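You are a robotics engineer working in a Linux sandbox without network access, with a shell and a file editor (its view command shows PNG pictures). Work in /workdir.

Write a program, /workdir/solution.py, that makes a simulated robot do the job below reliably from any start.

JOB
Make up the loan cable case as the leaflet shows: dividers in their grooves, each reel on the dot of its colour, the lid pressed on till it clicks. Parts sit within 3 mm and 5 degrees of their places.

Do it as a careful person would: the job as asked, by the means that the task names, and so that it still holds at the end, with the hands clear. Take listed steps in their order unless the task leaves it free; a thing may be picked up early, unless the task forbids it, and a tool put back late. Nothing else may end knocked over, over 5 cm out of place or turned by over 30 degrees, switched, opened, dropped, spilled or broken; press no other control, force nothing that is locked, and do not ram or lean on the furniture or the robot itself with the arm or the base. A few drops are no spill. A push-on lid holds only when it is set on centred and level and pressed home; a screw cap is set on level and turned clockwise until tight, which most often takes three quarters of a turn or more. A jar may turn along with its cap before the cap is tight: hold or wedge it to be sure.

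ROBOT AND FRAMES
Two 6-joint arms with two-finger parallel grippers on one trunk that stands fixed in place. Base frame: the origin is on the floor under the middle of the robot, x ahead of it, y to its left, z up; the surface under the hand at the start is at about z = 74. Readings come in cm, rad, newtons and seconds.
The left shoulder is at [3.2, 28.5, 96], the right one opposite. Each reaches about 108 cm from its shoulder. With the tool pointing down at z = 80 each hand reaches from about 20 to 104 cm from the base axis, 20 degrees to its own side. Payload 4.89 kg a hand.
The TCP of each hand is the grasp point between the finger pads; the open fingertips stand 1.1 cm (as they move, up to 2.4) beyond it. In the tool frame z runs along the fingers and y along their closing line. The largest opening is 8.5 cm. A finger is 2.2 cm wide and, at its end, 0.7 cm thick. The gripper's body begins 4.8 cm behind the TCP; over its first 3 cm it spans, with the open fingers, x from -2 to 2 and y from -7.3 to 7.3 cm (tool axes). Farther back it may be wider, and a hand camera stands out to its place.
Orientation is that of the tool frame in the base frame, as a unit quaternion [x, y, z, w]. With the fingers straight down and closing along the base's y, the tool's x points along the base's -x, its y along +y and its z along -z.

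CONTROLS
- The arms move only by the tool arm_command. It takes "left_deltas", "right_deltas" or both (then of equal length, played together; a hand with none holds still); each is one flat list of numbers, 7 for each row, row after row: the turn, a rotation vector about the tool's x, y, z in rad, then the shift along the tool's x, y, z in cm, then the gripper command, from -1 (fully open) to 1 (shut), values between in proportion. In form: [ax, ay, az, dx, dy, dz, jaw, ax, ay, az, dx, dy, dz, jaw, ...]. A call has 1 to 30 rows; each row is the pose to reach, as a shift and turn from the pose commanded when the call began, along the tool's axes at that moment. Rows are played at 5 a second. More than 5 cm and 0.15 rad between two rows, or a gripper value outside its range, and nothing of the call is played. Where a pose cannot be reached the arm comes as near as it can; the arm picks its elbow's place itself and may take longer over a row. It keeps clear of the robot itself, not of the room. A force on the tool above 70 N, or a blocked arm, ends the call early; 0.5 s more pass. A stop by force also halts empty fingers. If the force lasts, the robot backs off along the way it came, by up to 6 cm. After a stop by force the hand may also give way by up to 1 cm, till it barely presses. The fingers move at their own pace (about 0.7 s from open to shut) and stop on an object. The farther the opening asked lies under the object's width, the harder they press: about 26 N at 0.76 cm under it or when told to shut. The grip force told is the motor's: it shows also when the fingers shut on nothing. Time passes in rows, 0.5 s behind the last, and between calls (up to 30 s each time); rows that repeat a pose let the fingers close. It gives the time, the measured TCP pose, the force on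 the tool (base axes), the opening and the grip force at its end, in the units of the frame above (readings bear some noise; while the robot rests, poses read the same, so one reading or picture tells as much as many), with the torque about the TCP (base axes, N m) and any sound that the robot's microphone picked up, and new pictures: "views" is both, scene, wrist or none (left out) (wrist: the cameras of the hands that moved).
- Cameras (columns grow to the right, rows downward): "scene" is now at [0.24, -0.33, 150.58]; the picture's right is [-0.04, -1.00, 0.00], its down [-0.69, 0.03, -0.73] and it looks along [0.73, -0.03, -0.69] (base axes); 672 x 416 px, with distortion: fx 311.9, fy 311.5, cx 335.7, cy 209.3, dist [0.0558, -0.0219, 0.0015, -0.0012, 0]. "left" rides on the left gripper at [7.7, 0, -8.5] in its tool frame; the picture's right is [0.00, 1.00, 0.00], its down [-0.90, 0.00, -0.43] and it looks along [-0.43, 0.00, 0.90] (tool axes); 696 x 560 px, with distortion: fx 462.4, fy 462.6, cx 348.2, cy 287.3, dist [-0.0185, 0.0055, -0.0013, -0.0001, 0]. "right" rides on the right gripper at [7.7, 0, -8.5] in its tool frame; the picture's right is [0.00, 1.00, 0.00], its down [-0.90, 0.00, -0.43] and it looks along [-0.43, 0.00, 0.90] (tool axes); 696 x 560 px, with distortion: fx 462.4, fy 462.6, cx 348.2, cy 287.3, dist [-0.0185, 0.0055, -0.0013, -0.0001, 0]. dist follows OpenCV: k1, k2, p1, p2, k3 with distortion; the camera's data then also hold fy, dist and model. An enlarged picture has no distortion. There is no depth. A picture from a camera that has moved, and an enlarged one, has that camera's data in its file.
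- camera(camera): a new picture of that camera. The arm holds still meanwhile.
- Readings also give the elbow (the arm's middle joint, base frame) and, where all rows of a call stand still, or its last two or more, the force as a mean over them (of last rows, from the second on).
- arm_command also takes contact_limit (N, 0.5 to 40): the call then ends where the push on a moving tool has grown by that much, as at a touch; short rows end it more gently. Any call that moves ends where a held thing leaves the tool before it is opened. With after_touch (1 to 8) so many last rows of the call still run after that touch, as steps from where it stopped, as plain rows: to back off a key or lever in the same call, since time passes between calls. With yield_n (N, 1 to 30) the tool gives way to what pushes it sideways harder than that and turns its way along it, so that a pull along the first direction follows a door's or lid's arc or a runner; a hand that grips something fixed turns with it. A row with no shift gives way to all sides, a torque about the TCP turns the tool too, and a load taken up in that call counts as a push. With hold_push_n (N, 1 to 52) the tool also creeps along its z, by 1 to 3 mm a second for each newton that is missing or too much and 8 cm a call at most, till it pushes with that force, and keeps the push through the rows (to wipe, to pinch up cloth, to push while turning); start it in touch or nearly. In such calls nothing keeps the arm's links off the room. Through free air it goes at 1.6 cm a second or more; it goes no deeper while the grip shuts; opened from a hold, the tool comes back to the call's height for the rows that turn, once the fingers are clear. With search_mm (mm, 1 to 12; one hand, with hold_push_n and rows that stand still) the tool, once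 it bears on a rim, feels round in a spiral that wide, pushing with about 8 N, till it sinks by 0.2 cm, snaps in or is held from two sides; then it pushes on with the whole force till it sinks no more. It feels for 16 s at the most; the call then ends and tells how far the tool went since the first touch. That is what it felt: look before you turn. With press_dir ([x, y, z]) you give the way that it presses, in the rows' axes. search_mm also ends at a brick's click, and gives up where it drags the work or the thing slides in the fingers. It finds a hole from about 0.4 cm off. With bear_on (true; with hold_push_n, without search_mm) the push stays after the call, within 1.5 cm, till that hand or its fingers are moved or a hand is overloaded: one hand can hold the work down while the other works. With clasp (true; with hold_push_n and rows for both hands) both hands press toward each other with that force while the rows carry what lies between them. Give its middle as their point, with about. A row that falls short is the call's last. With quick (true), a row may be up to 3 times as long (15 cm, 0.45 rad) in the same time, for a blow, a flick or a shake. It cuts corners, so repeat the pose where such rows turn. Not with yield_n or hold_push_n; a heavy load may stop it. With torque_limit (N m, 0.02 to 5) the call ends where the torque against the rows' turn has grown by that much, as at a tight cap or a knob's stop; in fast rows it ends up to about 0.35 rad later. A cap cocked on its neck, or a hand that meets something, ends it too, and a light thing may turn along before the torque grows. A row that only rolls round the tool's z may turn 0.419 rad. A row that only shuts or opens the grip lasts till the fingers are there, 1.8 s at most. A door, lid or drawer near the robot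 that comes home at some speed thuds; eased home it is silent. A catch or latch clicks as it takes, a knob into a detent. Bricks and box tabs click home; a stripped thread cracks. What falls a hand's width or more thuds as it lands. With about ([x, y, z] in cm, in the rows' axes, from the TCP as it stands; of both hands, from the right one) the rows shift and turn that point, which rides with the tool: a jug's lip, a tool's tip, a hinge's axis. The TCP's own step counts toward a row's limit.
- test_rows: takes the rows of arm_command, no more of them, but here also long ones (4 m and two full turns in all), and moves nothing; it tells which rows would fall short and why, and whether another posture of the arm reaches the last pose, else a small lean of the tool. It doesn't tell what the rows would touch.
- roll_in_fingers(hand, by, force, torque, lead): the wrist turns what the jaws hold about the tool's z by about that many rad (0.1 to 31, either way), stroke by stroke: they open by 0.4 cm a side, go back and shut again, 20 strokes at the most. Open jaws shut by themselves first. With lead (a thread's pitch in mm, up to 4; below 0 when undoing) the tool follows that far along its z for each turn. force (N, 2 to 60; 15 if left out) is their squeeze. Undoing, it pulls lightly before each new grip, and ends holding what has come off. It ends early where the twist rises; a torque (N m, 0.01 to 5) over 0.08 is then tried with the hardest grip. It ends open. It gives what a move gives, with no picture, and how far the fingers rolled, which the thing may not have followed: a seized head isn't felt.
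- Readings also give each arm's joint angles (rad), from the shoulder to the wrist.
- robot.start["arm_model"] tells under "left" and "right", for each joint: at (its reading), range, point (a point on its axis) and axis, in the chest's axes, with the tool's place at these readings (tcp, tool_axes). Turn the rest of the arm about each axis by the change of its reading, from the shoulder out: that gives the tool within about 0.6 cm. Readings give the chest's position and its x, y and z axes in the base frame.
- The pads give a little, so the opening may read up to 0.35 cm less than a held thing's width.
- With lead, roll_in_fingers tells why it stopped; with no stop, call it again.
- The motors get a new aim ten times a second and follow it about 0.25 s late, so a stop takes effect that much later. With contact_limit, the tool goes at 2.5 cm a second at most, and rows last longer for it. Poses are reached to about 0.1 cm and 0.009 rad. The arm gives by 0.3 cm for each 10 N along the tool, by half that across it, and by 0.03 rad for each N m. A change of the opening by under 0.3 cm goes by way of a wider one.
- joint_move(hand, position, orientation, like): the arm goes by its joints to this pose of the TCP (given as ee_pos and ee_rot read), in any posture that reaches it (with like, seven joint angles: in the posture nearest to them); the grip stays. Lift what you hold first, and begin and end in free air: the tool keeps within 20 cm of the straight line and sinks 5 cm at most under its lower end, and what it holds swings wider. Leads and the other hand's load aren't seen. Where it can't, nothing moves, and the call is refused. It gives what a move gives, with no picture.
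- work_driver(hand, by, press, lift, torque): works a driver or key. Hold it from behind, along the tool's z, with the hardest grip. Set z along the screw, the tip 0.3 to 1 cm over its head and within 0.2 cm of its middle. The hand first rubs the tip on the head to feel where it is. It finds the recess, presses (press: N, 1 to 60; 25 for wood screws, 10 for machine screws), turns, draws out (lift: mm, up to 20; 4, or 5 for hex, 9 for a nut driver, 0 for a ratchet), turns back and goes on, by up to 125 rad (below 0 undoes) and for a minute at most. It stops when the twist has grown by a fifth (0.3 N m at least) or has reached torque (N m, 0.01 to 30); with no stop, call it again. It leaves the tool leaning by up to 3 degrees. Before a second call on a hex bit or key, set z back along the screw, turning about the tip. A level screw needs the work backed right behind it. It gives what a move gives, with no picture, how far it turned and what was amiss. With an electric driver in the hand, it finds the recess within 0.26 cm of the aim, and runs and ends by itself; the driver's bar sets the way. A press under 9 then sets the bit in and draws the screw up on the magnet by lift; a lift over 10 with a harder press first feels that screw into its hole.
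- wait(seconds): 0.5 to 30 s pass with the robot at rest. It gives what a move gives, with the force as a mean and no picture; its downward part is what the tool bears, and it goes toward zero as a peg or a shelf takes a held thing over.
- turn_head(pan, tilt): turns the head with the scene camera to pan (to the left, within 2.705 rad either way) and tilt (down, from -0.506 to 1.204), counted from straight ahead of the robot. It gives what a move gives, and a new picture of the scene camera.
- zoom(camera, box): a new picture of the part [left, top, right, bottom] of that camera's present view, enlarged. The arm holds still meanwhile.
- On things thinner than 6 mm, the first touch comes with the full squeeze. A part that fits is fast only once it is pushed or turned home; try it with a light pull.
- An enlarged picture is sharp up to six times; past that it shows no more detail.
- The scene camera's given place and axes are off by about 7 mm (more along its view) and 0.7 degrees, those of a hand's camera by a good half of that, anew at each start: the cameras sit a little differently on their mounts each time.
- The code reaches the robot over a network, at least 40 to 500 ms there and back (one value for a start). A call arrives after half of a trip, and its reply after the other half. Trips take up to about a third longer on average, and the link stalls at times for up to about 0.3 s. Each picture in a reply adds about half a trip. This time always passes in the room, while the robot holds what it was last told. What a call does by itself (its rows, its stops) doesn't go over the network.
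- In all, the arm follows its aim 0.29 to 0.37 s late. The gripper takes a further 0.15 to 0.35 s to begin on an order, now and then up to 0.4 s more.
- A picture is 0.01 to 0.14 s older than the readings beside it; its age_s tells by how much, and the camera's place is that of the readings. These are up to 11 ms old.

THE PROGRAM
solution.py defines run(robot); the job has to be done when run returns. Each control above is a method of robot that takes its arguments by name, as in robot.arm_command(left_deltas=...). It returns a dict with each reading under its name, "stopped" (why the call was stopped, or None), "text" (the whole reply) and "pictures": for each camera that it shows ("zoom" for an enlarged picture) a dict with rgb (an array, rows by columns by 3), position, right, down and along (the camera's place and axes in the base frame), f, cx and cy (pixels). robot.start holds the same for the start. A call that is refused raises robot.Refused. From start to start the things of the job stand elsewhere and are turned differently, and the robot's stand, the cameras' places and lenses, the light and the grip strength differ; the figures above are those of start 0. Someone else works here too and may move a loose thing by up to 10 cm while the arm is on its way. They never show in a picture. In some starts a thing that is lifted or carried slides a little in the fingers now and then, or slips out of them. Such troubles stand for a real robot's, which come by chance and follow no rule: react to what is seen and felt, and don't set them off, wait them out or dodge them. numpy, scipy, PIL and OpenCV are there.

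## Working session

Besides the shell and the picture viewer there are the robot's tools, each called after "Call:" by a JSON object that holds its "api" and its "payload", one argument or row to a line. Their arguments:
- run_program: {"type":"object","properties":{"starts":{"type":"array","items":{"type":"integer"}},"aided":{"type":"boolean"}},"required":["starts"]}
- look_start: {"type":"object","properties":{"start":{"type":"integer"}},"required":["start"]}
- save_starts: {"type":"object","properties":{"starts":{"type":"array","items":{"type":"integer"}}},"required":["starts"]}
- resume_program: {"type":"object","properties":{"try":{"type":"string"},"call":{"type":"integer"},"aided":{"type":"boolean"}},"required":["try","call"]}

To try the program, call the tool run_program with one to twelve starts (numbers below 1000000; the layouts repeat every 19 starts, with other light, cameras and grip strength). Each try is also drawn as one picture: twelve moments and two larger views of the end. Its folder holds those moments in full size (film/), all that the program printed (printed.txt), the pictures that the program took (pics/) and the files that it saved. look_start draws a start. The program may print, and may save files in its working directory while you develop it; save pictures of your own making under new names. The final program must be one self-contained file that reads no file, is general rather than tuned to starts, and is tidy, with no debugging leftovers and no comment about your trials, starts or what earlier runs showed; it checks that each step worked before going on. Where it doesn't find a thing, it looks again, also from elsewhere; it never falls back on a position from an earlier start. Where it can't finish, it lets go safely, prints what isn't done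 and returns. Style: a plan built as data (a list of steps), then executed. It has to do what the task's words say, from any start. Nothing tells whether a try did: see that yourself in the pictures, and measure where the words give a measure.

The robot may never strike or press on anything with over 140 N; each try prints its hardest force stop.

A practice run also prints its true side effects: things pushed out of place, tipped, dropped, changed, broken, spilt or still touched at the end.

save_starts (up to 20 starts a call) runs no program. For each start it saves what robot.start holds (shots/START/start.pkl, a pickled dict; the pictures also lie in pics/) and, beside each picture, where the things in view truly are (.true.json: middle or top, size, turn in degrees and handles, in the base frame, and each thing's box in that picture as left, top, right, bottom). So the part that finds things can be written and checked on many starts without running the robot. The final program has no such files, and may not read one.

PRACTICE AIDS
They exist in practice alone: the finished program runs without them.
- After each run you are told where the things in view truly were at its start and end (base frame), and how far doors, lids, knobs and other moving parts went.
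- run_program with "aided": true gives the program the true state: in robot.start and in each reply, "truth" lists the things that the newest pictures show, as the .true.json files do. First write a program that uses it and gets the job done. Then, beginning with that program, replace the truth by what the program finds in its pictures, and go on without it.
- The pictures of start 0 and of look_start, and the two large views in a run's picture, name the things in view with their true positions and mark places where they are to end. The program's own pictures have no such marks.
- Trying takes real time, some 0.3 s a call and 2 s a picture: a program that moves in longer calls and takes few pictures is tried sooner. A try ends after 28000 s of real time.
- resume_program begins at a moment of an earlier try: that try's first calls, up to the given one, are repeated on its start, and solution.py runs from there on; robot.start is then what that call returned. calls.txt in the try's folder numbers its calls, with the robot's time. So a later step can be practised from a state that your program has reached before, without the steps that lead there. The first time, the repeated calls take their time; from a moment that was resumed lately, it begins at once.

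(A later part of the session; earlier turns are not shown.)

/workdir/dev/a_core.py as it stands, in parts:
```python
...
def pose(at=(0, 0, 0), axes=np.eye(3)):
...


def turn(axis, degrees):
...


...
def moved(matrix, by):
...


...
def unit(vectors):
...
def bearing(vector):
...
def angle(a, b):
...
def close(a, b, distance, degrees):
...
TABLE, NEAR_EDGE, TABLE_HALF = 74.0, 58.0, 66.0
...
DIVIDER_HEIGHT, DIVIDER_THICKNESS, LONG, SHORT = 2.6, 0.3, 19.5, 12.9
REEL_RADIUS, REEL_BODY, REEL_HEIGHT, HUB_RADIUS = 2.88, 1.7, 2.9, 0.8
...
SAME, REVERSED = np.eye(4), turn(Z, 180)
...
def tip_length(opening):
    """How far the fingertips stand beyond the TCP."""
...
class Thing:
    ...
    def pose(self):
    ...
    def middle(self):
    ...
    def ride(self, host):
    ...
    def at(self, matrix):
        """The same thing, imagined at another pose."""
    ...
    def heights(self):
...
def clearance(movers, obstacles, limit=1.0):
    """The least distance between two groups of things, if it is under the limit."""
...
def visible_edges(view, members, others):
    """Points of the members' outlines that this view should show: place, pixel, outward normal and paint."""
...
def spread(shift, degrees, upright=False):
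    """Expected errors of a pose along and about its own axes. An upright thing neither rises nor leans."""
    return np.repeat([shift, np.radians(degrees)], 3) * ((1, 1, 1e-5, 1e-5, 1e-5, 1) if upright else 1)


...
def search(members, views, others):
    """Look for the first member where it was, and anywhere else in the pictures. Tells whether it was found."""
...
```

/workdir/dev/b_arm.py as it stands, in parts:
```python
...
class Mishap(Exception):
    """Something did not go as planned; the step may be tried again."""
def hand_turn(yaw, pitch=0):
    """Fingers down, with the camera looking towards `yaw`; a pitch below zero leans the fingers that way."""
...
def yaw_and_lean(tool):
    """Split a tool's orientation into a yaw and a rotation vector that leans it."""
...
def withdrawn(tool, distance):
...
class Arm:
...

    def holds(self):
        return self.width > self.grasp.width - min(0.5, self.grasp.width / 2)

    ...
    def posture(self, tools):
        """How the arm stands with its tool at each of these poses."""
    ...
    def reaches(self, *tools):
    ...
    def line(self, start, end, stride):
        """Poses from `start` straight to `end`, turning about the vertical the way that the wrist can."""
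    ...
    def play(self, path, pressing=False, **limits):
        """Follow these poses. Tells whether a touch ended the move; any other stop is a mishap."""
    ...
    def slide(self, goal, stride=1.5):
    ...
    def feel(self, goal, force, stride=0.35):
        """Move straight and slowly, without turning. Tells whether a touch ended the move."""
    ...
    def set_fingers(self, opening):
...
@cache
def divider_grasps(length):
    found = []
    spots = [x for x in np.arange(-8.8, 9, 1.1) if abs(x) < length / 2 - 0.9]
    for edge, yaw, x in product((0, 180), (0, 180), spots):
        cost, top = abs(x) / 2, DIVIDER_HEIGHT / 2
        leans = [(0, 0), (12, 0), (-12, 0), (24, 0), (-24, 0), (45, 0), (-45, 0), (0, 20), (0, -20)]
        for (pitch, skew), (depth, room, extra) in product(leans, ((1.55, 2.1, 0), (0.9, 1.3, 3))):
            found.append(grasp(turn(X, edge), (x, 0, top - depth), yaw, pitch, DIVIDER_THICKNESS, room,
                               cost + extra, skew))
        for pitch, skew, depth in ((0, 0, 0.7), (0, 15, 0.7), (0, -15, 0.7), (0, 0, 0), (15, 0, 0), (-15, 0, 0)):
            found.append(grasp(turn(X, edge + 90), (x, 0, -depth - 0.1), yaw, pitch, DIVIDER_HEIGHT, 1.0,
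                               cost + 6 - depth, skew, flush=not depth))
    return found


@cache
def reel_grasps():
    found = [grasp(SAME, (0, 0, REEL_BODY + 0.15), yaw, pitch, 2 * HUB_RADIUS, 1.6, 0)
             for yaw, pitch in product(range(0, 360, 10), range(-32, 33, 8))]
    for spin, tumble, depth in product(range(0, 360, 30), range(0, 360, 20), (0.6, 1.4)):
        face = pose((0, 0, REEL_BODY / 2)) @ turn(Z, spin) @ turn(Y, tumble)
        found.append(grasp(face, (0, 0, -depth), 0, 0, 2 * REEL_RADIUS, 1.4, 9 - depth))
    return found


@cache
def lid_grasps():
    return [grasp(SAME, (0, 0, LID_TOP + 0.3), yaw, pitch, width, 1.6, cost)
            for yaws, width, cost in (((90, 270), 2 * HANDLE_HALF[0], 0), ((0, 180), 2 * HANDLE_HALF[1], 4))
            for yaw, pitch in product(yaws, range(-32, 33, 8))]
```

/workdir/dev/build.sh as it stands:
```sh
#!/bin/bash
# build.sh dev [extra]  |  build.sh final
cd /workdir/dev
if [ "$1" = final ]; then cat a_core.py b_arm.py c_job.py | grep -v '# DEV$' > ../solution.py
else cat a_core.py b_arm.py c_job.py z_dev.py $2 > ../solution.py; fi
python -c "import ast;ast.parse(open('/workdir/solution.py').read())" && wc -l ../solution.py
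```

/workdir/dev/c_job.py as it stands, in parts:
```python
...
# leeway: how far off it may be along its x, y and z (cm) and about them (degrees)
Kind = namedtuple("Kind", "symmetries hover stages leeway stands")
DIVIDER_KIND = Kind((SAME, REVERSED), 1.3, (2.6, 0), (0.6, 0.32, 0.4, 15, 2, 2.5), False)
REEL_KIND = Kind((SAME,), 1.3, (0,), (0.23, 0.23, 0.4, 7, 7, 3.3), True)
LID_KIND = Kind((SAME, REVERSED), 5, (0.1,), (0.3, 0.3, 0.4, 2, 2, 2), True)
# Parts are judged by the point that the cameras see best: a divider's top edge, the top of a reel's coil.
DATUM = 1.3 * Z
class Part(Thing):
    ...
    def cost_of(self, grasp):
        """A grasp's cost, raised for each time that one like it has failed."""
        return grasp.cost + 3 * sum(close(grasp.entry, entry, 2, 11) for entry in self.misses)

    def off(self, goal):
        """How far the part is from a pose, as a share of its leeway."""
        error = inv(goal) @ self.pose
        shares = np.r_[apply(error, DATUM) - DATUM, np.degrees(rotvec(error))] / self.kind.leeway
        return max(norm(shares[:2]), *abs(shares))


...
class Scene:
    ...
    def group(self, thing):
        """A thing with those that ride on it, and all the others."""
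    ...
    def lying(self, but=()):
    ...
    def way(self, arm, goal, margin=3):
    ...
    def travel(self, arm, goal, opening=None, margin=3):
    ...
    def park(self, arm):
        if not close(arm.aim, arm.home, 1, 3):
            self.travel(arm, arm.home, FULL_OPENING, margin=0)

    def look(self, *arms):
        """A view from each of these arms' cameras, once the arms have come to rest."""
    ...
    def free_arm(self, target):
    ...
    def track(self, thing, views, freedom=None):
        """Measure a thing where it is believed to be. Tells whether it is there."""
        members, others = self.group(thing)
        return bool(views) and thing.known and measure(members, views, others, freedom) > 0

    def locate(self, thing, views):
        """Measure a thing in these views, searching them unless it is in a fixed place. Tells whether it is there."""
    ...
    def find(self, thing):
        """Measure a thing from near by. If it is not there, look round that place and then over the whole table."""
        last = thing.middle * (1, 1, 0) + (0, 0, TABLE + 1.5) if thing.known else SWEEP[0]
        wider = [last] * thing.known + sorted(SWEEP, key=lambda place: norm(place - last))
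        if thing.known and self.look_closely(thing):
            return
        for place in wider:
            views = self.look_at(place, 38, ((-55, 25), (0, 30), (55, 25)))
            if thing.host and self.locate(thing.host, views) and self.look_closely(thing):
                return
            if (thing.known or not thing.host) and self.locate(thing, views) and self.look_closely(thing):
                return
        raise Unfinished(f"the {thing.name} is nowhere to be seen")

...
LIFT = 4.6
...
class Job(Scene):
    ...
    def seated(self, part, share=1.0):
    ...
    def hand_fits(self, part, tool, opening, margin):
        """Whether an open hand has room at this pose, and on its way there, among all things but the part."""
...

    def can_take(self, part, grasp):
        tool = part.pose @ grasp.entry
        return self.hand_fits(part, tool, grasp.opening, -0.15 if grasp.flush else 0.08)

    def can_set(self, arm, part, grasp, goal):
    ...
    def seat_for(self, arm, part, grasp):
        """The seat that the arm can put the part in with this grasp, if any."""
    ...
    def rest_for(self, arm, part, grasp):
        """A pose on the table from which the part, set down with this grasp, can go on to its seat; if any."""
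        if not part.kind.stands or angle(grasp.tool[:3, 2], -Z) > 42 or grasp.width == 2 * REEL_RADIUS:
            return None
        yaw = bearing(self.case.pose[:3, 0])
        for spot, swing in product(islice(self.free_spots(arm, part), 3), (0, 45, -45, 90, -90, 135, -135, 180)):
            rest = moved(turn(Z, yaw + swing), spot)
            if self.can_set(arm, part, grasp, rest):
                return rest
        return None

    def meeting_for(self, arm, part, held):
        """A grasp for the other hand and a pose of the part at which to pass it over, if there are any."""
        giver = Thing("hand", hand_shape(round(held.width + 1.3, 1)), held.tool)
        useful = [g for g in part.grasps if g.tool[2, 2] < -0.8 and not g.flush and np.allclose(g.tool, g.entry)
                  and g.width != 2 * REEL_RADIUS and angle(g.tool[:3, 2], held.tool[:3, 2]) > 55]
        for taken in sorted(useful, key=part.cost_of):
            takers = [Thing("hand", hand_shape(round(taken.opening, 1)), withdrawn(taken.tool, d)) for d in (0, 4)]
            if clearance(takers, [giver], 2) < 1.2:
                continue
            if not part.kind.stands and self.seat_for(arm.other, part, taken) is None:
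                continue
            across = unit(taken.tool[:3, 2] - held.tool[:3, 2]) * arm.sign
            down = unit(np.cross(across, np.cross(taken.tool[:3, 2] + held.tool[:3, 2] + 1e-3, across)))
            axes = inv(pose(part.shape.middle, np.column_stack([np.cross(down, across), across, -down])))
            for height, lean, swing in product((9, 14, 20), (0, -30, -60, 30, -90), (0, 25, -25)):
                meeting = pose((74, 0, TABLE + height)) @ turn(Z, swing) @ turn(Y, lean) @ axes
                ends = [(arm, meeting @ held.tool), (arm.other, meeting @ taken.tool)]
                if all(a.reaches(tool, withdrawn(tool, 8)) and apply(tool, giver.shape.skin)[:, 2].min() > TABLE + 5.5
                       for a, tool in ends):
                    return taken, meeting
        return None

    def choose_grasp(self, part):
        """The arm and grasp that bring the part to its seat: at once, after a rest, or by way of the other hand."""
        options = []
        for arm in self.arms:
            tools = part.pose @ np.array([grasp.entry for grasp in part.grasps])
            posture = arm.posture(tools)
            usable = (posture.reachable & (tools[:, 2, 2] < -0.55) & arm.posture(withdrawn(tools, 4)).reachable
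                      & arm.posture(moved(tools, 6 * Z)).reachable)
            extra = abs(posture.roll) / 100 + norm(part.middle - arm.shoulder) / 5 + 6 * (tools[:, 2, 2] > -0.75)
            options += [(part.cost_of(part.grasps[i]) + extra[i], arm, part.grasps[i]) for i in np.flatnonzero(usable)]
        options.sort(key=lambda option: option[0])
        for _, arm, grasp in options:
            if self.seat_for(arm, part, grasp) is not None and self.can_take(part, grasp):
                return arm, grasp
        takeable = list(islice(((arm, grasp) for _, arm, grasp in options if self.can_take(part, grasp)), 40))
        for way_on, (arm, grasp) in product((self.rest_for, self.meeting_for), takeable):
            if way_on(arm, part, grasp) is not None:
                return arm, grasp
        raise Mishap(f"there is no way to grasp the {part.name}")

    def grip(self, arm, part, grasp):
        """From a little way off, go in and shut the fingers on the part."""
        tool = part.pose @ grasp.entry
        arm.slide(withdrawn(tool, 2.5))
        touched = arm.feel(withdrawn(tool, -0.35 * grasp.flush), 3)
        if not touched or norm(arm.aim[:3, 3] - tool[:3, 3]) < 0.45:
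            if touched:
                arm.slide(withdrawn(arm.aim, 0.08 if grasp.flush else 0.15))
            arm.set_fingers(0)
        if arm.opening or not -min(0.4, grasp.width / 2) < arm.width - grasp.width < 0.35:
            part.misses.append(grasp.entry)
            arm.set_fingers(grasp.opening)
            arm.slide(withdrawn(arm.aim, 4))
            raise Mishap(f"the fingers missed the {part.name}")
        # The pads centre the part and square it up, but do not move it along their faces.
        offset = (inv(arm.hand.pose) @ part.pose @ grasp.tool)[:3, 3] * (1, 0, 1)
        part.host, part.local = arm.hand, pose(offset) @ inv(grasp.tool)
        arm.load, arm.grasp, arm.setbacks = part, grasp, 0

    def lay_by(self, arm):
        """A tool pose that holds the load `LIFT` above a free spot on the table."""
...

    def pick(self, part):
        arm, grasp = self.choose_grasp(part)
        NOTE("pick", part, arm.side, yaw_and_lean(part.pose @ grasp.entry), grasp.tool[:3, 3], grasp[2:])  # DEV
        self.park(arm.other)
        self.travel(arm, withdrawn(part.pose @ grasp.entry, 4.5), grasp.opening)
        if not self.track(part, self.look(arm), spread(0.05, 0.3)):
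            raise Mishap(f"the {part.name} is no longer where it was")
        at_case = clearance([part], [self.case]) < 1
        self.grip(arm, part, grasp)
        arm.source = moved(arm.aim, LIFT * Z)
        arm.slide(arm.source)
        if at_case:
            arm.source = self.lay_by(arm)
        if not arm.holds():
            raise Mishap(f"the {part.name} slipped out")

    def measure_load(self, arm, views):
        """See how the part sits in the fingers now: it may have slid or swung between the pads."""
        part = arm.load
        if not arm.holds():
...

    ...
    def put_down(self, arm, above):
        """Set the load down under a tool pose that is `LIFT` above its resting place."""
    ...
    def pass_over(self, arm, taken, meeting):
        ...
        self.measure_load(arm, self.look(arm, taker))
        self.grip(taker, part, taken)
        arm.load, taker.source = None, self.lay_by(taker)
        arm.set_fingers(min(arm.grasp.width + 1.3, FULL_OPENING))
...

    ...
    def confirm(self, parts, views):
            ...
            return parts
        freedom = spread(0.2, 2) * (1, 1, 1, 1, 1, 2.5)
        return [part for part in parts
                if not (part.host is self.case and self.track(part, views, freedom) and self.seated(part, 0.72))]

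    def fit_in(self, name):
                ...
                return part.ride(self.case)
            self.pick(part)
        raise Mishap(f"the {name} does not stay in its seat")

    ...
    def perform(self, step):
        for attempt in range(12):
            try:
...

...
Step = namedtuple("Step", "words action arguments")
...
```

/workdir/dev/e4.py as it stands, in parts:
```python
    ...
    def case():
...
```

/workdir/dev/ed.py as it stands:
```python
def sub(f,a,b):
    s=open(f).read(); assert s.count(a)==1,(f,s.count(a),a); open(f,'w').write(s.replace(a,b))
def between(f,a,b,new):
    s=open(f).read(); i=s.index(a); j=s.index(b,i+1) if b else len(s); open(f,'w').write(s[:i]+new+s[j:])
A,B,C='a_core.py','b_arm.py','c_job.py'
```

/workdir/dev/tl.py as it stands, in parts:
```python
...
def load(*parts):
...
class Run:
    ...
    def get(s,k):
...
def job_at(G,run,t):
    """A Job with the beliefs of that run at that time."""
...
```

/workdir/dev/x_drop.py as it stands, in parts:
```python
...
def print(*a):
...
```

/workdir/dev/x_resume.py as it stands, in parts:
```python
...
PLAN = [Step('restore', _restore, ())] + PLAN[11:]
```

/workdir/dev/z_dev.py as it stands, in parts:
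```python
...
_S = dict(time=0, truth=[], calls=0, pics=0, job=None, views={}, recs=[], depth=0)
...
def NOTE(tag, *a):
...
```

```bash
cd /workdir/dev && cat > /tmp/e.py <<'EOF'
from ed import *
# --- arm
sub(B,'''    def holds(self):
''','''    def parked(self):
        return close(self.aim, self.home, 1, 3)

    def holds(self):
''')
sub(B,'''        found.append(grasp(face, (0, 0, -depth), 0, 0, 2 * REEL_RADIUS, 1.4, 9 - depth))
''','''        found.append(grasp(face, (0, 0, -depth), 0, 0, 2 * REEL_RADIUS, 1.4, 9 - depth))
    for spin, yaw, skew in product(range(0, 360, 15), (90, 270), (0, 15, -15)):
        edge = pose((0, 0, 0.75)) @ turn(Z, spin) @ turn(Y, 90)
        found.append(grasp(edge, (0, 0, 1.7), yaw, 0, 1.55, 1.5, 7, skew))
''')
sub(B,'''def reel_grasps():
''','''def reel_grasps():
    """By the hub, across the coil, or by the coil's edge."""
''')
sub(B,'''def divider_grasps(length):
''','''def divider_grasps(length):
    """By either long edge, or across the plate's height for one that lies flat."""
''')
sub(B,'''        cost, top = abs(x) / 2, DIVIDER_HEIGHT / 2
''','')
sub(B,'''            found.append(grasp(turn(X, edge), (x, 0, top - depth), yaw, pitch, DIVIDER_THICKNESS, room,
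                               cost + extra, skew))
''','''            found.append(grasp(turn(X, edge), (x, 0, DIVIDER_HEIGHT / 2 - depth), yaw, pitch, DIVIDER_THICKNESS, room,
                               abs(x) / 2 + extra, skew))
''')
sub(B,'cost + 6 - depth, skew, flush','abs(x) / 4 + 6 - depth, skew, flush')
sub(B,'''def lid_grasps():
''','''def lid_grasps():
    """By the handle, along it or across it."""
''')
# --- job
sub(C,'''Kind = namedtuple("Kind", "symmetries hover stages leeway stands")
DIVIDER_KIND = Kind((SAME, REVERSED), 1.3, (2.6, 0), (0.6, 0.32, 0.4, 15, 2, 2.5), False)
REEL_KIND = Kind((SAME,), 1.3, (0,), (0.23, 0.23, 0.4, 7, 7, 3.3), True)
LID_KIND = Kind((SAME, REVERSED), 5, (0.1,), (0.3, 0.3, 0.4, 2, 2, 2), True)
''','''# play: how far it is expected to stray once it is in its seat
Kind = namedtuple("Kind", "symmetries hover stages leeway play stands")
DIVIDER_KIND = Kind((SAME, REVERSED), 1.3, (2.6, 0), (0.6, 0.32, 0.4, 15, 2, 2.5), spread(0.1, (0.2, 0.5, 0.5)), False)
REEL_KIND = Kind((SAME,), 1.3, (0,), (0.23, 0.23, 0.4, 7, 7, 3.3), spread(0.2, (2, 2, 5)), True)
LID_KIND = Kind((SAME, REVERSED), 5, (0.1,), (0.3, 0.3, 0.4, 2, 2, 2), spread(0.2, 1), True)
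''')
sub(A,'''    return np.repeat([shift, np.radians(degrees)], 3) * ((1, 1, 1e-5, 1e-5, 1e-5, 1) if upright else 1)
''','''    errors = np.r_[np.full(3, shift), np.full(3, np.radians(degrees))]
    return errors * (1, 1, 1e-5, 1e-5, 1e-5, 1) if upright else errors
''')
between(C,'''        """A grasp's cost, raised''','''    def off(self''','''        """A grasp's cost, raised by each miss near it. After two misses with much the same grasp it is given up."""
        near = [entry for entry in self.misses if norm((entry - grasp.entry)[:3, 3]) < 2]
        alike = sum(close(grasp.entry, entry @ flip, 2, 11) for entry in near for flip in (SAME, REVERSED))
        return grasp.cost + 1.5 * (len(near) + alike) if alike < 2 else np.inf

''')
sub(C,'''        if not close(arm.aim, arm.home, 1, 3):
''','''        if not arm.parked():
''')
sub(C,'''        members, others = self.group(thing)
        return bool(views) and''','''        members, others = self.group(thing)
        if freedom is None and thing.host is self.case:
            freedom = thing.kind.play
        return bool(views) and''')
sub(C,'''        for place in wider:
''','''        for place in wider * 2:
''')
sub(C,'''        freedom = spread(0.2, 2) * (1, 1, 1, 1, 1, 2.5)
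''','')
sub(C,'self.track(part, views, freedom) and','self.track(part, views) and')
sub(C,'''    def can_take(self, part, grasp):
        tool = part.pose @ grasp.entry
        return self.hand_fits(part, tool, grasp.opening, -0.15 if grasp.flush else 0.08)
''','''    def can_take(self, part, grasp, spare):
        return self.hand_fits(part, part.pose @ grasp.entry, grasp.opening + 2 * spare, -0.15 if grasp.flush else 0.08)
''')
between(C,'''        """A pose on the table from which the part, set down''','''        for spot, swing in product(islice''','''        """A pose on the table in which the part can be let go so that it comes to stand on its base; if any."""
        lean, yaw = angle(grasp.tool[:3, 2], -Z), bearing(self.case.pose[:3, 0])
        if not part.kind.stands or lean > 95:
            return None
        # Held from the side, it is set down on its edge, leaning so far that it sinks onto its base.
        tipped = turn(unit(np.cross(grasp.tool[:3, 2], -Z)), max(lean - 38, 0))
        tipped = moved(tipped, -part.at(tipped).heights().min() * Z)
''')
sub(C,'rest = moved(turn(Z, yaw + swing), spot)','rest = moved(turn(Z, yaw + swing), spot) @ tipped')
sub(C,'''                  and g.width != 2 * REEL_RADIUS and angle''','''                  and g.width != 2 * REEL_RADIUS and angle''')
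sub(C,'''        """The arm and grasp that bring the part to its seat: at once, after a rest, or by way of the other hand."""''',
'''        """An arm and a grasp that bring the part to its seat: at once, after a rest, or by way of the other hand."""''')
sub(C,'''        options = []
        for arm in self.arms:
            tools = part.pose @ np.array([grasp.entry for grasp in part.grasps])
''','''        tools = part.pose @ np.array([grasp.entry for grasp in part.grasps])
        costs, options = np.array([part.cost_of(grasp) for grasp in part.grasps]), []
        for arm in self.arms:
''')
between(C,'''                      & arm.posture(moved(tools, 6 * Z)).reachable)''','''    def grip(''','''                      & arm.posture(moved(tools, 6 * Z)).reachable & np.isfinite(costs))
            extra = abs(posture.roll) / 100 + norm(part.middle - arm.shoulder) / 5 + 6 * (tools[:, 2, 2] > -0.75)
            options += [(costs[i] + extra[i], arm, part.grasps[i]) for i in np.flatnonzero(usable)]
        options.sort(key=lambda option: option[0])
        ways_on = ((self.seat_for, None), (self.rest_for, 60), (self.meeting_for, 30))
        for (way_on, patience), spare in product(ways_on, (0.4, 0)):
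            for _, arm, grasp in islice((o for o in options if self.can_take(part, o[2], spare)), patience):
                if way_on(arm, part, grasp) is not None and (
                        not arm.other.parked() or self.way(arm, withdrawn(part.pose @ grasp.entry, 4.5)) is not None):
                    return arm, grasp
        return None

    def drag_free(self, part):
        """Press the fingertips on a part that no hand can grasp, and draw it to where it has more room."""
        arm, obstacles = self.free_arm(part.middle), self.lying(but=[part])
        shifts = [shift for shift in (3.5 * turn(Z, a)[:3, 0] for a in range(0, 360, 20))
                  if (part.middle + shift)[0] > NEAR_EDGE + 5]
        shifts.sort(key=lambda shift: -sum(clearance([part.at(moved(part.pose, share * shift + 1.5 * Z))], obstacles, 5)
                                           for share in (0.3, 0.6, 1)))
        tools = [moved(hand_turn(yaw), part.middle + (tip_length(0) + 0.2) * Z) for yaw in range(0, 360, 15)]
        for shift, tool in product(shifts[:4], sorted(tools, key=lambda tool: abs(arm.posture(tool).roll))):
            above = moved(tool, (part.heights().max() - part.middle[2] + 1.5) * Z)
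            if all(arm.reaches(end, moved(end, 6 * Z)) and self.hand_fits(part, end, 0, 0.1)
                   for end in (tool, moved(tool, shift))):
                self.park(arm.other)
                self.travel(arm, above, 0)
                arm.feel(moved(tool, -0.6 * Z), 2)
                arm.play(arm.line(arm.aim, moved(arm.aim, shift), 0.4)[1:], pressing=True, hold_push_n=5)
                arm.aim = arm.hand.pose
                arm.slide(moved(above, shift))
                return part.misses.clear()
        raise Mishap(f"there is no way to grasp the {part.name}")

''')
sub(C,'''            part.misses.append(grasp.entry)
            arm.set_fingers(grasp.opening)
''','''            arm.set_fingers(grasp.opening)
''')
sub(C,'''        self.grip(taker, part, taken)
''','''        part.misses.append(taken.entry)
        self.grip(taker, part, taken)
        part.misses.pop()
''')
between(C,'''    def pick(self, part):''','''    def measure_load(''','''    def pick(self, part, arm, grasp):
        NOTE("pick", part, arm.side, yaw_and_lean(part.pose @ grasp.entry), grasp.tool[:3, 3], grasp[2:])  # DEV
        part.misses.append(grasp.entry)
        self.park(arm.other)
        self.travel(arm, withdrawn(part.pose @ grasp.entry, 4.5), grasp.opening)
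        if not self.track(part, self.look(arm), spread(0.05, 0.3)):
            raise Mishap(f"the {part.name} is no longer where it was")
        at_case = clearance([part], [self.case]) < 1
        self.grip(arm, part, grasp)
        arm.source = moved(arm.aim, LIFT * Z)
        arm.slide(arm.source)
        if not arm.holds():
            raise Mishap(f"the {part.name} slipped out")
        if at_case and self.case_has_left(*self.look(arm)):
            self.put_down(arm, arm.source)
            self.find(self.case)
            raise Mishap(f"the {part.name} took the case along")
        if at_case:
            arm.source = self.lay_by(arm)
        part.misses.pop()

    def case_has_left(self, view):
        """Whether the case should be well in this view, and is not."""
        return len(visible_edges(view, *self.group(self.case))[0]) > 100 and not self.track(self.case, [view])

''')
sub(C,'''            self.pick(part)
''','''            if choice := self.choose_grasp(part):
                self.pick(part, *choice)
            else:
                self.drag_free(part)
''')
sub(C,'for attempt in range(12):','for attempt in range(16):')
EOF
PYTHONPATH=. python /tmp/e.py && cat > t_g3.py <<'EOF'
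from tl import *
G=load('a_core','b_arm','c_job'); globals().update(G)
for a in sys.argv[1:]:
    run,t,n=a.split(':'); job,R=job_at(G,run,float(t)); part=[p for p in job.parts.values() if n in p.name][0]
    k=[k for k,r in enumerate(R.recs) if r['time']<=float(t)+1 and r['kind']=='search' and r['merit'] and n in r['members'][0]['name']]
    if k:
        members,views,others,r=R.get(k[-1])
        if search(members,views,others): part.pose=members[0].pose
    print('==',a,part.middle,'tilt %.0f'%angle(part.pose[:3,2],Z))
    for i in range(4):
        t0=time.process_time(); c=job.choose_grasp(part); dt=time.process_time()-t0
        if not c: print('  none %.1fs'%dt); break
        arm,g=c; way='seat' if job.seat_for(arm,part,g) is not None else 'rest' if job.rest_for(arm,part,g) is not None else 'meet'
        y,l=yaw_and_lean(part.pose@g.entry)
        print('  ',arm.side,way,g.tool[:3,3],'w',g.width,'yaw %.0f'%y,np.degrees(l[:2]).round(),'flush',g.flush,'%.1fs'%dt); part.misses.append(g.entry)
EOF
python t_g3.py 016_start33:440:green 016_start40:430:second 016_start31:200:long 016_start34:230:long 016_start42:216:first 016_start42:850:blue 015_start19:400:green 015_start19:100:long 015_start19:900:lid
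```

```text
== 016_start33:440:green [84.36 -6.42 77.27] tilt 88
   right rest [ 2.89 -2.89  0.75] w 1.55 yaw 16 [ -2. -28.] flush False 0.6s
   right rest [ 3.95 -1.06  0.75] w 1.55 yaw 17 [-2.  2.] flush False 0.5s
   right rest [ 0.39 -0.23  1.11] w 5.76 yaw 103 [14. 28.] flush False 0.5s
   right rest [ 0.45 -0.26  0.94] w 5.76 yaw 105 [13.  8.] flush False 0.6s
== 016_start40:430:second [66.26 29.79 74.15] tilt 90
  none 0.8s
== 016_start31:200:long [82.57  4.59 76.57] tilt 97
   left meet [-0.    1.54 -0.  ] w 2.6 yaw 58 [ -7. -12.] flush False 1.9s
   left meet [ 2.2   1.54 -0.  ] w 2.6 yaw 58 [ -7. -12.] flush False 1.8s
   left meet [-2.2   1.54 -0.  ] w 2.6 yaw 58 [ -7. -12.] flush False 1.8s
   left meet [ 4.4   1.54 -0.  ] w 2.6 yaw 58 [ -7. -12.] flush False 1.6s
== 016_start34:230:long [78.68 13.3  74.15] tilt 90
   left meet [-0.    2.24 -0.  ] w 2.6 yaw -8 [-0. -0.] flush True 1.1s
   left meet [ 2.2   2.24 -0.  ] w 2.6 yaw -8 [-0. -0.] flush True 1.2s
   left meet [-2.2   2.24 -0.  ] w 2.6 yaw -8 [-0. -0.] flush True 1.2s
   left meet [ 4.4   2.24 -0.  ] w 2.6 yaw -8 [-0. -0.] flush True 1.2s
== 016_start42:216:first [81.11  3.19 76.97] tilt 100
   left meet [ 1.27 -2.45  0.  ] w 2.6 yaw 31 [-10.   6.] flush True 0.4s
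   left meet [ 3.47 -2.45  0.  ] w 2.6 yaw 31 [-10.   6.] flush True 0.4s
   left meet [ 5.67 -2.45  0.  ] w 2.6 yaw 31 [-10.   6.] flush True 0.4s
   left meet [-3.3  -1.54  0.  ] w 2.6 yaw 35 [ 5. 20.] flush False 0.3s
== 016_start42:850:blue [83.23 -9.31 77.09] tilt 55
   right seat [-0.   -0.2   4.44] w 1.6 yaw -59 [-24.  33.] flush False 0.0s
   right seat [-0.07 -0.18  4.44] w 1.6 yaw -76 [-7. 38.] flush False 0.1s
   right seat [-0.15 -0.13  4.44] w 1.6 yaw 78 [-19. -36.] flush False 0.1s
   right seat [ 0.07 -0.42  4.48] w 1.6 yaw -52 [-31.  22.] flush False 0.2s
== 015_start19:400:green [ 87.22 -23.52  75.45] tilt 0
   right seat [-0.06 -0.07  4.36] w 1.6 yaw -0 [ 0. -8.] flush False 0.1s
   right seat [-0.03 -0.09  4.36] w 1.6 yaw 20 [ 0. -8.] flush False 0.1s
   right seat [0.08 0.05 4.36] w 1.6 yaw -20 [0. 8.] flush False 0.2s
   right seat [-0.   -0.09  4.36] w 1.6 yaw 40 [ 0. -8.] flush False 0.2s
== 015_start19:100:long [78.02 23.89 76.5 ] tilt 0
   left seat [-0.    0.    2.15] w 0.3 yaw -66 [-0. -0.] flush False 0.0s
   left seat [2.2  0.   2.15] w 0.3 yaw -66 [-0. -0.] flush False 0.0s
   left seat [-2.2   0.    2.15] w 0.3 yaw -66 [-0. -0.] flush False 0.1s
   left seat [4.4  0.   2.15] w 0.3 yaw -66 [-0. -0.] flush False 0.1s
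== 015_start19:900:lid [93.02 23.7  75.28] tilt 0
   left seat [0.   0.   2.89] w 7.0 yaw -11 [ 0. -0.] flush False 0.0s
   left seat [0.   0.   2.89] w 7.0 yaw -11 [ 0. -0.] flush False 0.0s
   left seat [-0.   -0.01  3.13] w 7.0 yaw -11 [  0. -16.] flush False 0.0s
   left seat [-0.   -0.01  3.13] w 7.0 yaw -11 [  0. -16.] flush False 0.0s
```

```bash
cd /workdir/dev && cat > mk_resume.py <<'EOF'
# mk_resume.py RUN:CALL:FIRST[:LAST] ... -> x_resume.py (beliefs of those runs at those calls)
import sys,pickle,numpy as np,re
states={}
for a in sys.argv[1:]:
    run,call,first,*last=a.split(':')
    t=[float(l.split()[0]) for l in open(f'/workdir/runs/{run}/out.txt') if f'play#{call} ' in l][0]
    d=pickle.load(open('/workdir/runs/'+run+'/recs.pkl','rb')); poses={}
    for r in d['recs']:
        if r['time']>t: break
        for th in r['others']+r['members']:
            if th['pose'] is not None: poses[th['name']]=th['pose']
        if r['merit']: poses[r['members'][0]['name']]=r['result'][0] if r['kind']=='measure' else r['result']['pose']
    r=next((r for r in d['recs'] if r['time']>t),None)
    if r:
        for th in r['others']+r['members']:
            if th['pose'] is not None: poses[th['name']]=th['pose']
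    cams={}
    for i in sorted(d['views']):
        v=d['views'][i]; side=int(not np.allclose(v['carrier'],v['hands'][0][1]))
        cams[side]=((np.linalg.inv(v['carrier'])@v['pose']).tolist(),np.array(v['balance']).tolist())
    states[t]=({k:np.round(v,6).tolist() for k,v in poses.items()},cams,int(first),int(last[0]) if last else int(first))
open('x_resume.py','w').write(f'''
_STATES={states}
_ALL=list(PLAN); _run0=run
def run(robot):
    poses, cams, first, last = _STATES[min(_STATES, key=lambda t: abs(t - robot.start['time']))]
    def _restore(job):
        for i, arm in enumerate(job.arms):
            arm.mount, arm.balance = map(np.array, cams[i]); arm.opening = min(arm.width, 8.5)
        job.case.pose, job.stand.pose = np.array(poses['case']), np.array(poses['stand'])
        for name, part in job.parts.items():
            if name in poses:
                part.pose = np.array(poses[name])
                if job.seated(part): part.ride(job.case)
                elif part.host and clearance([part], [job.stand]) > 0.3: part.ride(None)
        _S['job'] = job
    PLAN[:] = [Step('restore', _restore, ())] + _ALL[first:last + 1]
    _run0(robot)
''')
EOF
for s in 31 33 34 35 40; do echo == $s; grep -A5 INJECT ../runs/016_start$s/out.txt | grep -A5 INJECT | cut -c1-130 | tail -6; done; head -3 ../runs/016_start33/calls.txt; grep -n "play#19[0-9] " ../runs/016_start33/out.txt | cut -c1-40 | head -3; sed -n 190,194p ../runs/016_start33/calls.txt | cut -c1-100
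```

```text
== 31
 118.3 INJECT long divider row 8 dist 7.4
 122.7     play#62 l 13  [81.41  7.56 82.57] yaw 63 [ 0. -0.] e [-1.69  7.17  0.26] 2.5 w 0.01 F [0.3, -0.6, 0.6]  
 122.7 >> Trying again: the left arm stopped short: it could not follow.
 125.7     play#64 l 3  [81.41  7.56 82.57] yaw 63 [ 0. -0.] e [0. 0. 0.] 0.0 w 1.59 F [-0.1, 0.7, 0.5]  
 127.0     play#65 l 3  [81.36  7.59 86.61] yaw 63 [ 0. -0.] e [-0.03  0.02  0.04] 0.0 w 1.59 F [0.0, 0.6, 0.5]  
 133.2     play#66 l 21  [80.79  9.16 93.91] yaw -65 [-0. -1.] e [-0.    0.11 -0.01] 0.2 w 8.49 F [-0.3, 0.2, -0.6]  
== 33
 381.7 INJECT green reel row 6 dist 9.2
 385.8     play#205 r 12  [85.92 -7.95 83.03] yaw 15 [-0. -8.] e [-3.42 -8.69 -0.27] 9.8 w 0.01 F [-0.6, 0.3, -0.2]  
 385.8 >> Trying again: the right arm stopped short: it could not follow.
 389.1     play#207 r 3  [85.92 -7.95 83.04] yaw 15 [-0. -8.] e [0.   0.   0.01] 0.0 w 2.88 F [0.1, 0.5, -0.1]  
 390.6     play#208 r 3  [85.51 -8.16 87.37] yaw 15 [-0. -8.] e [ 0.13 -0.04  0.38] 0.0 w 2.88 F [-0.9, 0.1, -0.1]  
 394.5     play#209 r 11  [86.49 -7.12 88.91] yaw 65 [0. 2.] e [0.04 0.08 0.21] 0.4 w 8.52 F [-0.3, 0.8, 0.6]  
== 34
 150.5 INJECT long divider row 1 dist 9.5
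 153.5     play#78 l 13  [79.1   7.8  82.56] yaw -21 [1. 0.] e [-2.43  9.24  0.28] 67.6 w 0.0 F [0.0, 0.5, -0.9]  
 153.5 >> Trying again: the left arm stopped short: it could not follow.
 156.4     play#80 l 3  [79.1   7.8  82.56] yaw -21 [1. 0.] e [0. 0. 0.] 0.0 w 1.64 F [0.3, -0.2, -1.3]  
 157.7     play#81 l 3  [79.12  7.71 86.61] yaw -21 [1. 0.] e [-0.01 -0.13  0.05] 0.0 w 1.64 F [-0.1, -0.1, -0.4]  
 161.5     play#82 l 10  [78.87  8.38 93.93] yaw -72 [-0.  3.] e [-0.07 -0.05 -0.04] 0.4 w 8.51 F [-0.2, 0.6, -0.3]  
== 35
 496.7 INJECT white reel row 15 dist 2.3
 502.7     play#252 r 19  [85.85 -9.79 83.03] yaw -96 [-0. -0.] e [-1.72 -1.48 -0.01] 13.9 w 0.0 F [0.3, -0.6, -0.1]  
 502.7 >> Trying again: the right arm stopped short: it could not follow.
 505.8     play#254 r 3  [85.85 -9.79 83.04] yaw -96 [-0. -0.] e [0.   0.   0.01] 0.0 w 2.87 F [-0.6, -1.2, 0.3]  
 507.3     play#255 r 3  [85.78 -9.69 87.1 ] yaw -96 [-0. -0.] e [-0.07  0.09  0.07] 0.0 w 2.87 F [0.1, 0.6, -0.2]  
 511.7     play#256 r 14  [85.83 -9.69 87.88] yaw -9 [-0. -1.] e [-0.04  0.05 -0.03] 0.2 w 8.52 F [-0.5, -1.0, 0.0]  
== 40
 373.2 INJECT second short divider row 1 dist 27.2
 375.9     play#212 l 15  [71.23 29.24 83.42] yaw 64 [ 1. -0.] e [-12.56  26.5    1.05] 55.0 w 0.0 F [-0.6, 0.5, 0.5]  
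 375.9 >> Trying again: the left arm stopped short: it could not follow.
 378.7     play#214 l 3  [71.23 29.24 83.42] yaw 64 [ 1. -0.] e [0. 0. 0.] 0.0 w 1.61 F [0.8, 0.5, 0.7]  
 379.9     play#215 l 3  [71.23 29.16 87.38] yaw 64 [ 1. -0.] e [ 0.07 -0.11 -0.04] 0.0 w 1.61 F [-0.8, 0.1, 0.2]  
 385.8     play#216 l 21  [70.35 26.92 90.66] yaw -62 [-0.  2.] e [-0.   -0.15 -0.19] 0.3 w 8.5 F [-0.4, -1.2, -0.1]  
1 2.0 s arm_command
2 4.7 s arm_command
3 6.0 s wait
247: 351.1     play#190 l 12  [57.82 38.
248: 356.2     play#191 r 16  [ 86.19 -1
249: 360.0     play#192 r 15  [ 81.63 -2
190 351.1 s arm_command
191 356.2 s arm_command
192 360.0 s arm_command
193 361.3 s wait
194 361.5 s camera
```

```bash
cd /workdir/dev && python mk_resume.py 016_start31:65:1 016_start33:208:5 016_start34:81:1 016_start35:255:4 016_start40:215:3 && ./build.sh dev x_resume.py
```

```text
1720 ../solution.py
```

Call:
{"api": "resume_program", "payload": {
  "try": "016_start40",
  "call": 215,
  "aided": true
}}

```text
start 40: the program ran to its end; ended at 686 s after 159 calls; force stops 0; side effects: none; picture: runs/017_start40/film.png
truly, at the start (base frame, cm): loan cable case middle [82.2, -0.8, 75.8], turned -81.0 degrees; yellow cable reel middle [69.6, -33.6, 75.4], turned -163.0 degrees; green cable reel middle [81.6, -20.3, 75.4], turned -53.0 degrees; white cable reel middle [70.3, -20.7, 75.4], turned 47.0 degrees; blue cable reel middle [102.2, -28.3, 75.4], turned 140.0 degrees; orange cable reel middle [90.8, -23.8, 75.4], turned -107.0 degrees; red cable reel middle [87.4, -32.7, 75.4], turned -12.0 degrees; long divider middle [77.7, 26.0, 76.5], turned -112.0 degrees; short divider middle [69.4, 29.3, 76.5], turned -112.0 degrees; short divider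 middle [73.5, 27.6, 76.5], turned -112.0 degrees; clear case lid middle [91.1, 25.1, 75.3], turned -92.0 degrees; divider stand middle [73.5, 27.6, 75.0], turned -112.0 degrees
truly, at the end (base frame, cm): loan cable case middle [82.1, -1.0, 75.8], turned -81.0 degrees; yellow cable reel middle [69.6, -33.6, 75.4], turned -163.0 degrees; green cable reel middle [81.6, -20.3, 75.4], turned -53.0 degrees; white cable reel middle [70.3, -20.7, 75.4], turned 47.0 degrees; blue cable reel middle [102.2, -28.3, 75.4], turned 140.0 degrees; orange cable reel middle [90.8, -23.8, 75.4], turned -107.0 degrees; red cable reel middle [87.4, -32.7, 75.4], turned -12.0 degrees; long divider middle [82.1, -1.0, 75.7], turned -81.0 degrees; short divider middle [81.6, 2.3, 75.7], turned 9.0 degrees; short divider middle [82.6, -4.3, 75.7], turned 9.0 degrees; clear case lid middle [91.1, 25.1, 75.3], turned -92.0 degrees; divider stand middle [73.7, 27.6, 75.0], turned -112.0 degrees
439 Trying again: the fingers missed the second short divider.
474 Trying again: the fingers missed the second short divider.
510 Trying again: the fingers missed the second short divider.
546 Trying again: the fingers missed the second short divider.
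584 Trying again: the fingers missed the second short divider.
END t=686 calls=159 pics=37 cpu=24
```

Call:
{"api": "resume_program", "payload": {
  "try": "016_start33",
  "call": 208,
  "aided": true
}}

```text
start 33: the program ran to its end; ended at 801 s after 198 calls; force stops 0; side effects: none; picture: runs/018_start33/film.png
truly, at the start (base frame, cm): loan cable case middle [86.3, -0.1, 75.8], turned -73.0 degrees; yellow cable reel middle [68.9, -33.6, 75.4], turned -160.0 degrees; green cable reel middle [81.5, -21.0, 75.4], turned -50.0 degrees; white cable reel middle [68.7, -21.0, 75.4], turned 65.0 degrees; blue cable reel middle [94.2, -32.9, 75.4], turned 127.0 degrees; orange cable reel middle [92.3, -21.4, 75.4], turned -153.0 degrees; red cable reel middle [81.6, -35.6, 75.4], turned -44.0 degrees; long divider middle [79.6, 31.2, 76.5], turned -72.0 degrees; short divider middle [71.0, 28.4, 76.5], turned -72.0 degrees; short divider middle [75.3, 29.8, 76.5], turned -72.0 degrees; clear case lid middle [97.4, 29.4, 75.3], turned -83.0 degrees; divider stand middle [75.3, 29.8, 75.0], turned -72.0 degrees
truly, at the end (base frame, cm): loan cable case middle [86.2, -0.1, 75.8], turned -74.0 degrees; yellow cable reel middle [68.9, -33.6, 75.4], turned -160.0 degrees; green cable reel middle [89.3, 0.9, 75.8], turned -75.0 degrees; white cable reel middle [91.2, -5.6, 75.8], turned -73.0 degrees; blue cable reel middle [94.2, -32.9, 75.4], turned 127.0 degrees; orange cable reel middle [92.3, -21.4, 75.4], turned -153.0 degrees; red cable reel middle [81.6, -35.6, 75.4], turned -44.0 degrees; long divider middle [86.2, -0.2, 75.7], turned -74.0 degrees; short divider middle [85.2, 3.0, 75.7], turned 16.0 degrees; short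 divider middle [87.0, -3.3, 75.7], turned -164.0 degrees; clear case lid middle [97.4, 29.4, 75.3], turned -83.0 degrees; divider stand middle [75.3, 29.8, 75.0], turned -72.0 degrees
410 Trying again: the green reel is no longer where it was.
430 Trying again: the green reel is no longer where it was.
465 Trying again: the fingers missed the green reel.
491 Trying again: the green reel is no longer where it was.
510 Trying again: the green reel is no longer where it was.
530 Trying again: the green reel is no longer where it was.
561 Trying again: the fingers missed the green reel.
580 Trying again: the green reel is no longer where it was.
601 Trying again: the green reel is no longer where it was.
624 Trying again: the green reel is no longer where it was.
644 Trying again: the green reel is no longer where it was.
664 Trying again: the green reel is no longer where it was.
697 Trying again: the fingers missed the green reel.
END t=801 calls=198 pics=50 cpu=34
```

```bash
cd /workdir/dev && grep -v "measure#" ../runs/017_start40/out.txt | awk '$1>395 && $1<480 || $1>585 && $1<630' | cut -c1-200
```

```text
 396.1   LOCATE stand True err [0.01 0.01 0.  ] yaw 0.4 tilt 0.0/0
 396.1   LOCATE second short divider True err [-0.06  0.01  0.2 ] yaw -0.6 tilt 95.6/90
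 400.0     play#10 l 8  [66.37 29.6  78.6 ] yaw -0 [ 0. -0.] e [ 0.13 -0.21 -0.1 ] 0.2 w 0.01 F [0.0, -0.5, -0.2]  
 402.3     play#11 l 7 {'contact_limit': 2} [66.27 29.82 76.68] yaw -0 [ 0. -0.] e [0.03 0.01 0.38] 0.1 w 0.01 F [1.7, -0.1, 0.1] stopped in row 7 (left hand): the force on the tool changed by as much
 404.7     play#12 l 9 {'hold_push_n': 5} [63.61 32.03 76.67] yaw -0 [ 0. -0.] e [ 0.03  0.   -0.01] 0.3 w 0.01 F [0.9, -2.0, 6.0]  
 405.8     play#13 l 2  [63.49 32.17 78.54] yaw -0 [ 0. -0.] e [-0.07  0.11 -0.16] 0.3 w 0.01 F [0.0, -0.4, 0.3]  
 408.9     play#14 l 12  [65.64 30.65 89.22] yaw -55 [ 0. -0.] e [-0.07  0.08 -0.27] 0.1 w 8.53 F [0.2, -0.3, -0.3]  
 414.0     play#17 l 16  [65.37 29.22 89.51] yaw 34 [ 0. -1.] e [0.08 0.05 0.04] 0.4 w 8.53 F [0.0, 0.8, -0.1]  
 418.2     play#20 l 12  [59.26 30.75 87.85] yaw -8 [ -0. -25.] e [0.   0.   0.07] 0.4 w 8.53 F [-0.1, 0.1, -0.6]  
 419.4   SEARCH#4 stand True [3, 4, 5]
 419.4   LOCATE stand True err [ 0.04 -0.03  0.  ] yaw -0.6 tilt 0.0/0
 419.4   SEARCH#36 second short divider True [3, 4, 5]
 419.4   LOCATE second short divider True err [ 0.04 -0.01  0.05] yaw -0.6 tilt 90.0/90
 419.4   pick second short divider left (np.float64(71.37878445368436), array([ 0., -0.,  0.])) [-0.   -2.24  0.  ] (2.6, 3.6, np.float64(6.000000000000001), True)
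 427.6     play#23 l 18  [64.06 31.51 80.92] yaw 72 [-0.  0.] e [-0.08 -0.18  0.03] 0.5 w 3.6 F [0.6, 0.2, 0.4]  
 429.9     play#26 l 2  [64.14 31.71 79.02] yaw 71 [0. 0.] e [0.01 0.02 0.  ] 0.3 w 3.6 F [-0.2, 0.5, -0.4]  
 432.6     play#27 l 9 {'contact_limit': 3} [64.19 31.8  76.3 ] yaw 71 [0. 0.] e [0.06 0.11 0.13] 0.3 w 3.6 F [0.1, -0.1, 0.4] stopped in row 9 (left hand): the force on the tool changed by as much as
 433.5     play#28 l 1  [64.19 31.8  76.3 ] yaw 71 [0. 0.] e [ 0.06  0.11 -0.08] 0.3 w 3.6 F [0.0, -0.1, -0.1]  
 435.5     play#29 l 3  [64.14 31.79 76.69] yaw 71 [0. 0.] e [0.01 0.1  0.31] 0.3 w 0.01 F [-2.0, -0.9, 7.3]  
 437.8     play#30 l 3  [64.14 31.79 76.7 ] yaw 71 [0. 0.] e [0.01 0.1  0.32] 0.3 w 3.57 F [0.0, -0.2, 0.0]  
 439.1     play#31 l 3  [64.16 31.89 80.27] yaw 71 [0. 0.] e [ 0.03  0.2  -0.11] 0.3 w 3.57 F [-0.4, -1.0, 0.0]  
 439.1 >> Trying again: the fingers missed the second short divider.
 445.1     play#33 l 21  [63.85 32.35 88.22] yaw -57 [-0. -1.] e [0.07 0.13 0.11] 0.3 w 8.55 F [0.0, -0.3, -1.5]  
 450.2     play#36 l 16  [63.54 31.25 88.01] yaw 36 [ 0. -1.] e [-0.07 -0.05 -0.1 ] 0.4 w 8.55 F [0.0, 0.2, -0.7]  
 454.7     play#39 l 13  [57.85 32.84 86.57] yaw -10 [  0. -26.] e [ 0.   -0.03  0.01] 0.3 w 8.55 F [0.3, 0.8, -0.6]  
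 455.8   SEARCH#68 second short divider True [7, 8, 9]
 455.8   LOCATE second short divider True err [0.   0.03 0.05] yaw -0.0 tilt 90.0/90
 455.8   pick second short divider left (np.float64(70.96270868511787), array([ 0., -0.,  0.])) [ 2.2  -2.24  0.  ] (2.6, 3.6, np.float64(6.549999999999999), True)
 462.9     play#42 l 18  [65.14 33.95 80.83] yaw 71 [ 0. -0.] e [ 0.02  0.24 -0.06] 0.1 w 3.61 F [0.5, -0.1, 0.1]  
 465.1     play#45 l 2  [65.13 33.62 79.11] yaw 71 [ 0. -0.] e [ 0.01 -0.07  0.09] 0.2 w 3.61 F [-1.1, -0.6, 0.0]  
 468.0     play#46 l 9 {'contact_limit': 3} [65.11 33.55 76.3 ] yaw 71 [ 0. -0.] e [-0.01 -0.14  0.13] 0.2 w 3.61 F [-0.3, -0.2, 0.2] stopped in row 9 (left hand): the force on the tool changed by as 
 468.8     play#47 l 1  [65.1  33.52 76.41] yaw 71 [ 0. -0.] e [-0.02 -0.17  0.03] 0.2 w 3.61 F [-0.1, -0.6, 0.1]  
 470.7     play#48 l 3  [65.1  33.54 76.66] yaw 71 [-0. -0.] e [-0.02 -0.15  0.28] 0.3 w 0.0 F [-2.3, 0.7, 8.3]  
 473.0     play#49 l 3  [65.1  33.53 76.68] yaw 71 [ 0. -0.] e [-0.02 -0.16  0.3 ] 0.2 w 3.6 F [-0.1, 0.1, 0.4]  
 474.2     play#50 l 3  [65.12 33.5  80.46] yaw 71 [ 0. -0.] e [-0.   -0.2   0.08] 0.2 w 3.6 F [-0.3, 0.6, 0.3]  
 474.2 >> Trying again: the fingers missed the second short divider.
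 591.2     play#109 l 22  [65.72 31.25 88.05] yaw -59 [-0. -0.] e [-0.14 -0.05 -0.07] 0.4 w 8.52 F [0.9, -1.1, -0.2]  
 596.5     play#112 l 17  [66.01 31.05 88.15] yaw 37 [0. 2.] e [-0.02  0.06  0.02] 0.3 w 8.52 F [-0.5, 0.5, -0.4]  
 601.0     play#115 l 13  [59.91 32.02 86.61] yaw -10 [ -1. -26.] e [ 0.09 -0.07  0.01] 0.5 w 8.52 F [0.7, -0.2, 0.0]  
 602.2   SEARCH#252 second short divider True [23, 24, 25]
 602.2   LOCATE second short divider True err [ 0.02 -0.03  0.05] yaw 0.1 tilt 90.0/90
 602.2   pick second short divider left (np.float64(77.11594483641663), array([-0.  ,  0.26,  0.  ])) [-4.57  2.45 -0.  ] (2.6, 3.6, np.float64(8.975000000000001), True)
 612.6     play#118 l 21  [67.31 36.59 80.86] yaw 77 [-0. 15.] e [ 0.01  0.03 -0.09] 0.5 w 3.56 F [0.2, -0.2, -0.2]  
 614.9     play#121 l 2  [67.27 36.   79.13] yaw 77 [ 0. 15.] e [ 0.07 -0.11 -0.03] 0.1 w 3.56 F [0.1, 0.6, 0.1]  
 617.4     play#122 l 9 {'contact_limit': 3} [67.   35.39 76.51] yaw 77 [ 0. 15.] e [-0.04 -0.    0.11] 0.2 w 3.56 F [0.0, 0.9, -0.2]  
 619.0     play#123 l 3  [67.   35.4  76.59] yaw 77 [-0. 15.] e [-0.04  0.01  0.19] 0.2 w 2.55 F [-1.7, -0.4, 5.4]  
 620.5     play#124 l 4  [66.97 35.36 81.05] yaw 77 [ 0. 15.] e [-0.07 -0.03  0.05] 0.2 w 2.55 F [0.7, 0.0, -0.1]  
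 625.7     play#125 l 22  [68.43 17.54 83.36] yaw -42 [-24.   7.] e [ 0.08 -0.03  0.11] 0.5 w 2.58 F [0.4, -0.5, 0.2]  
```

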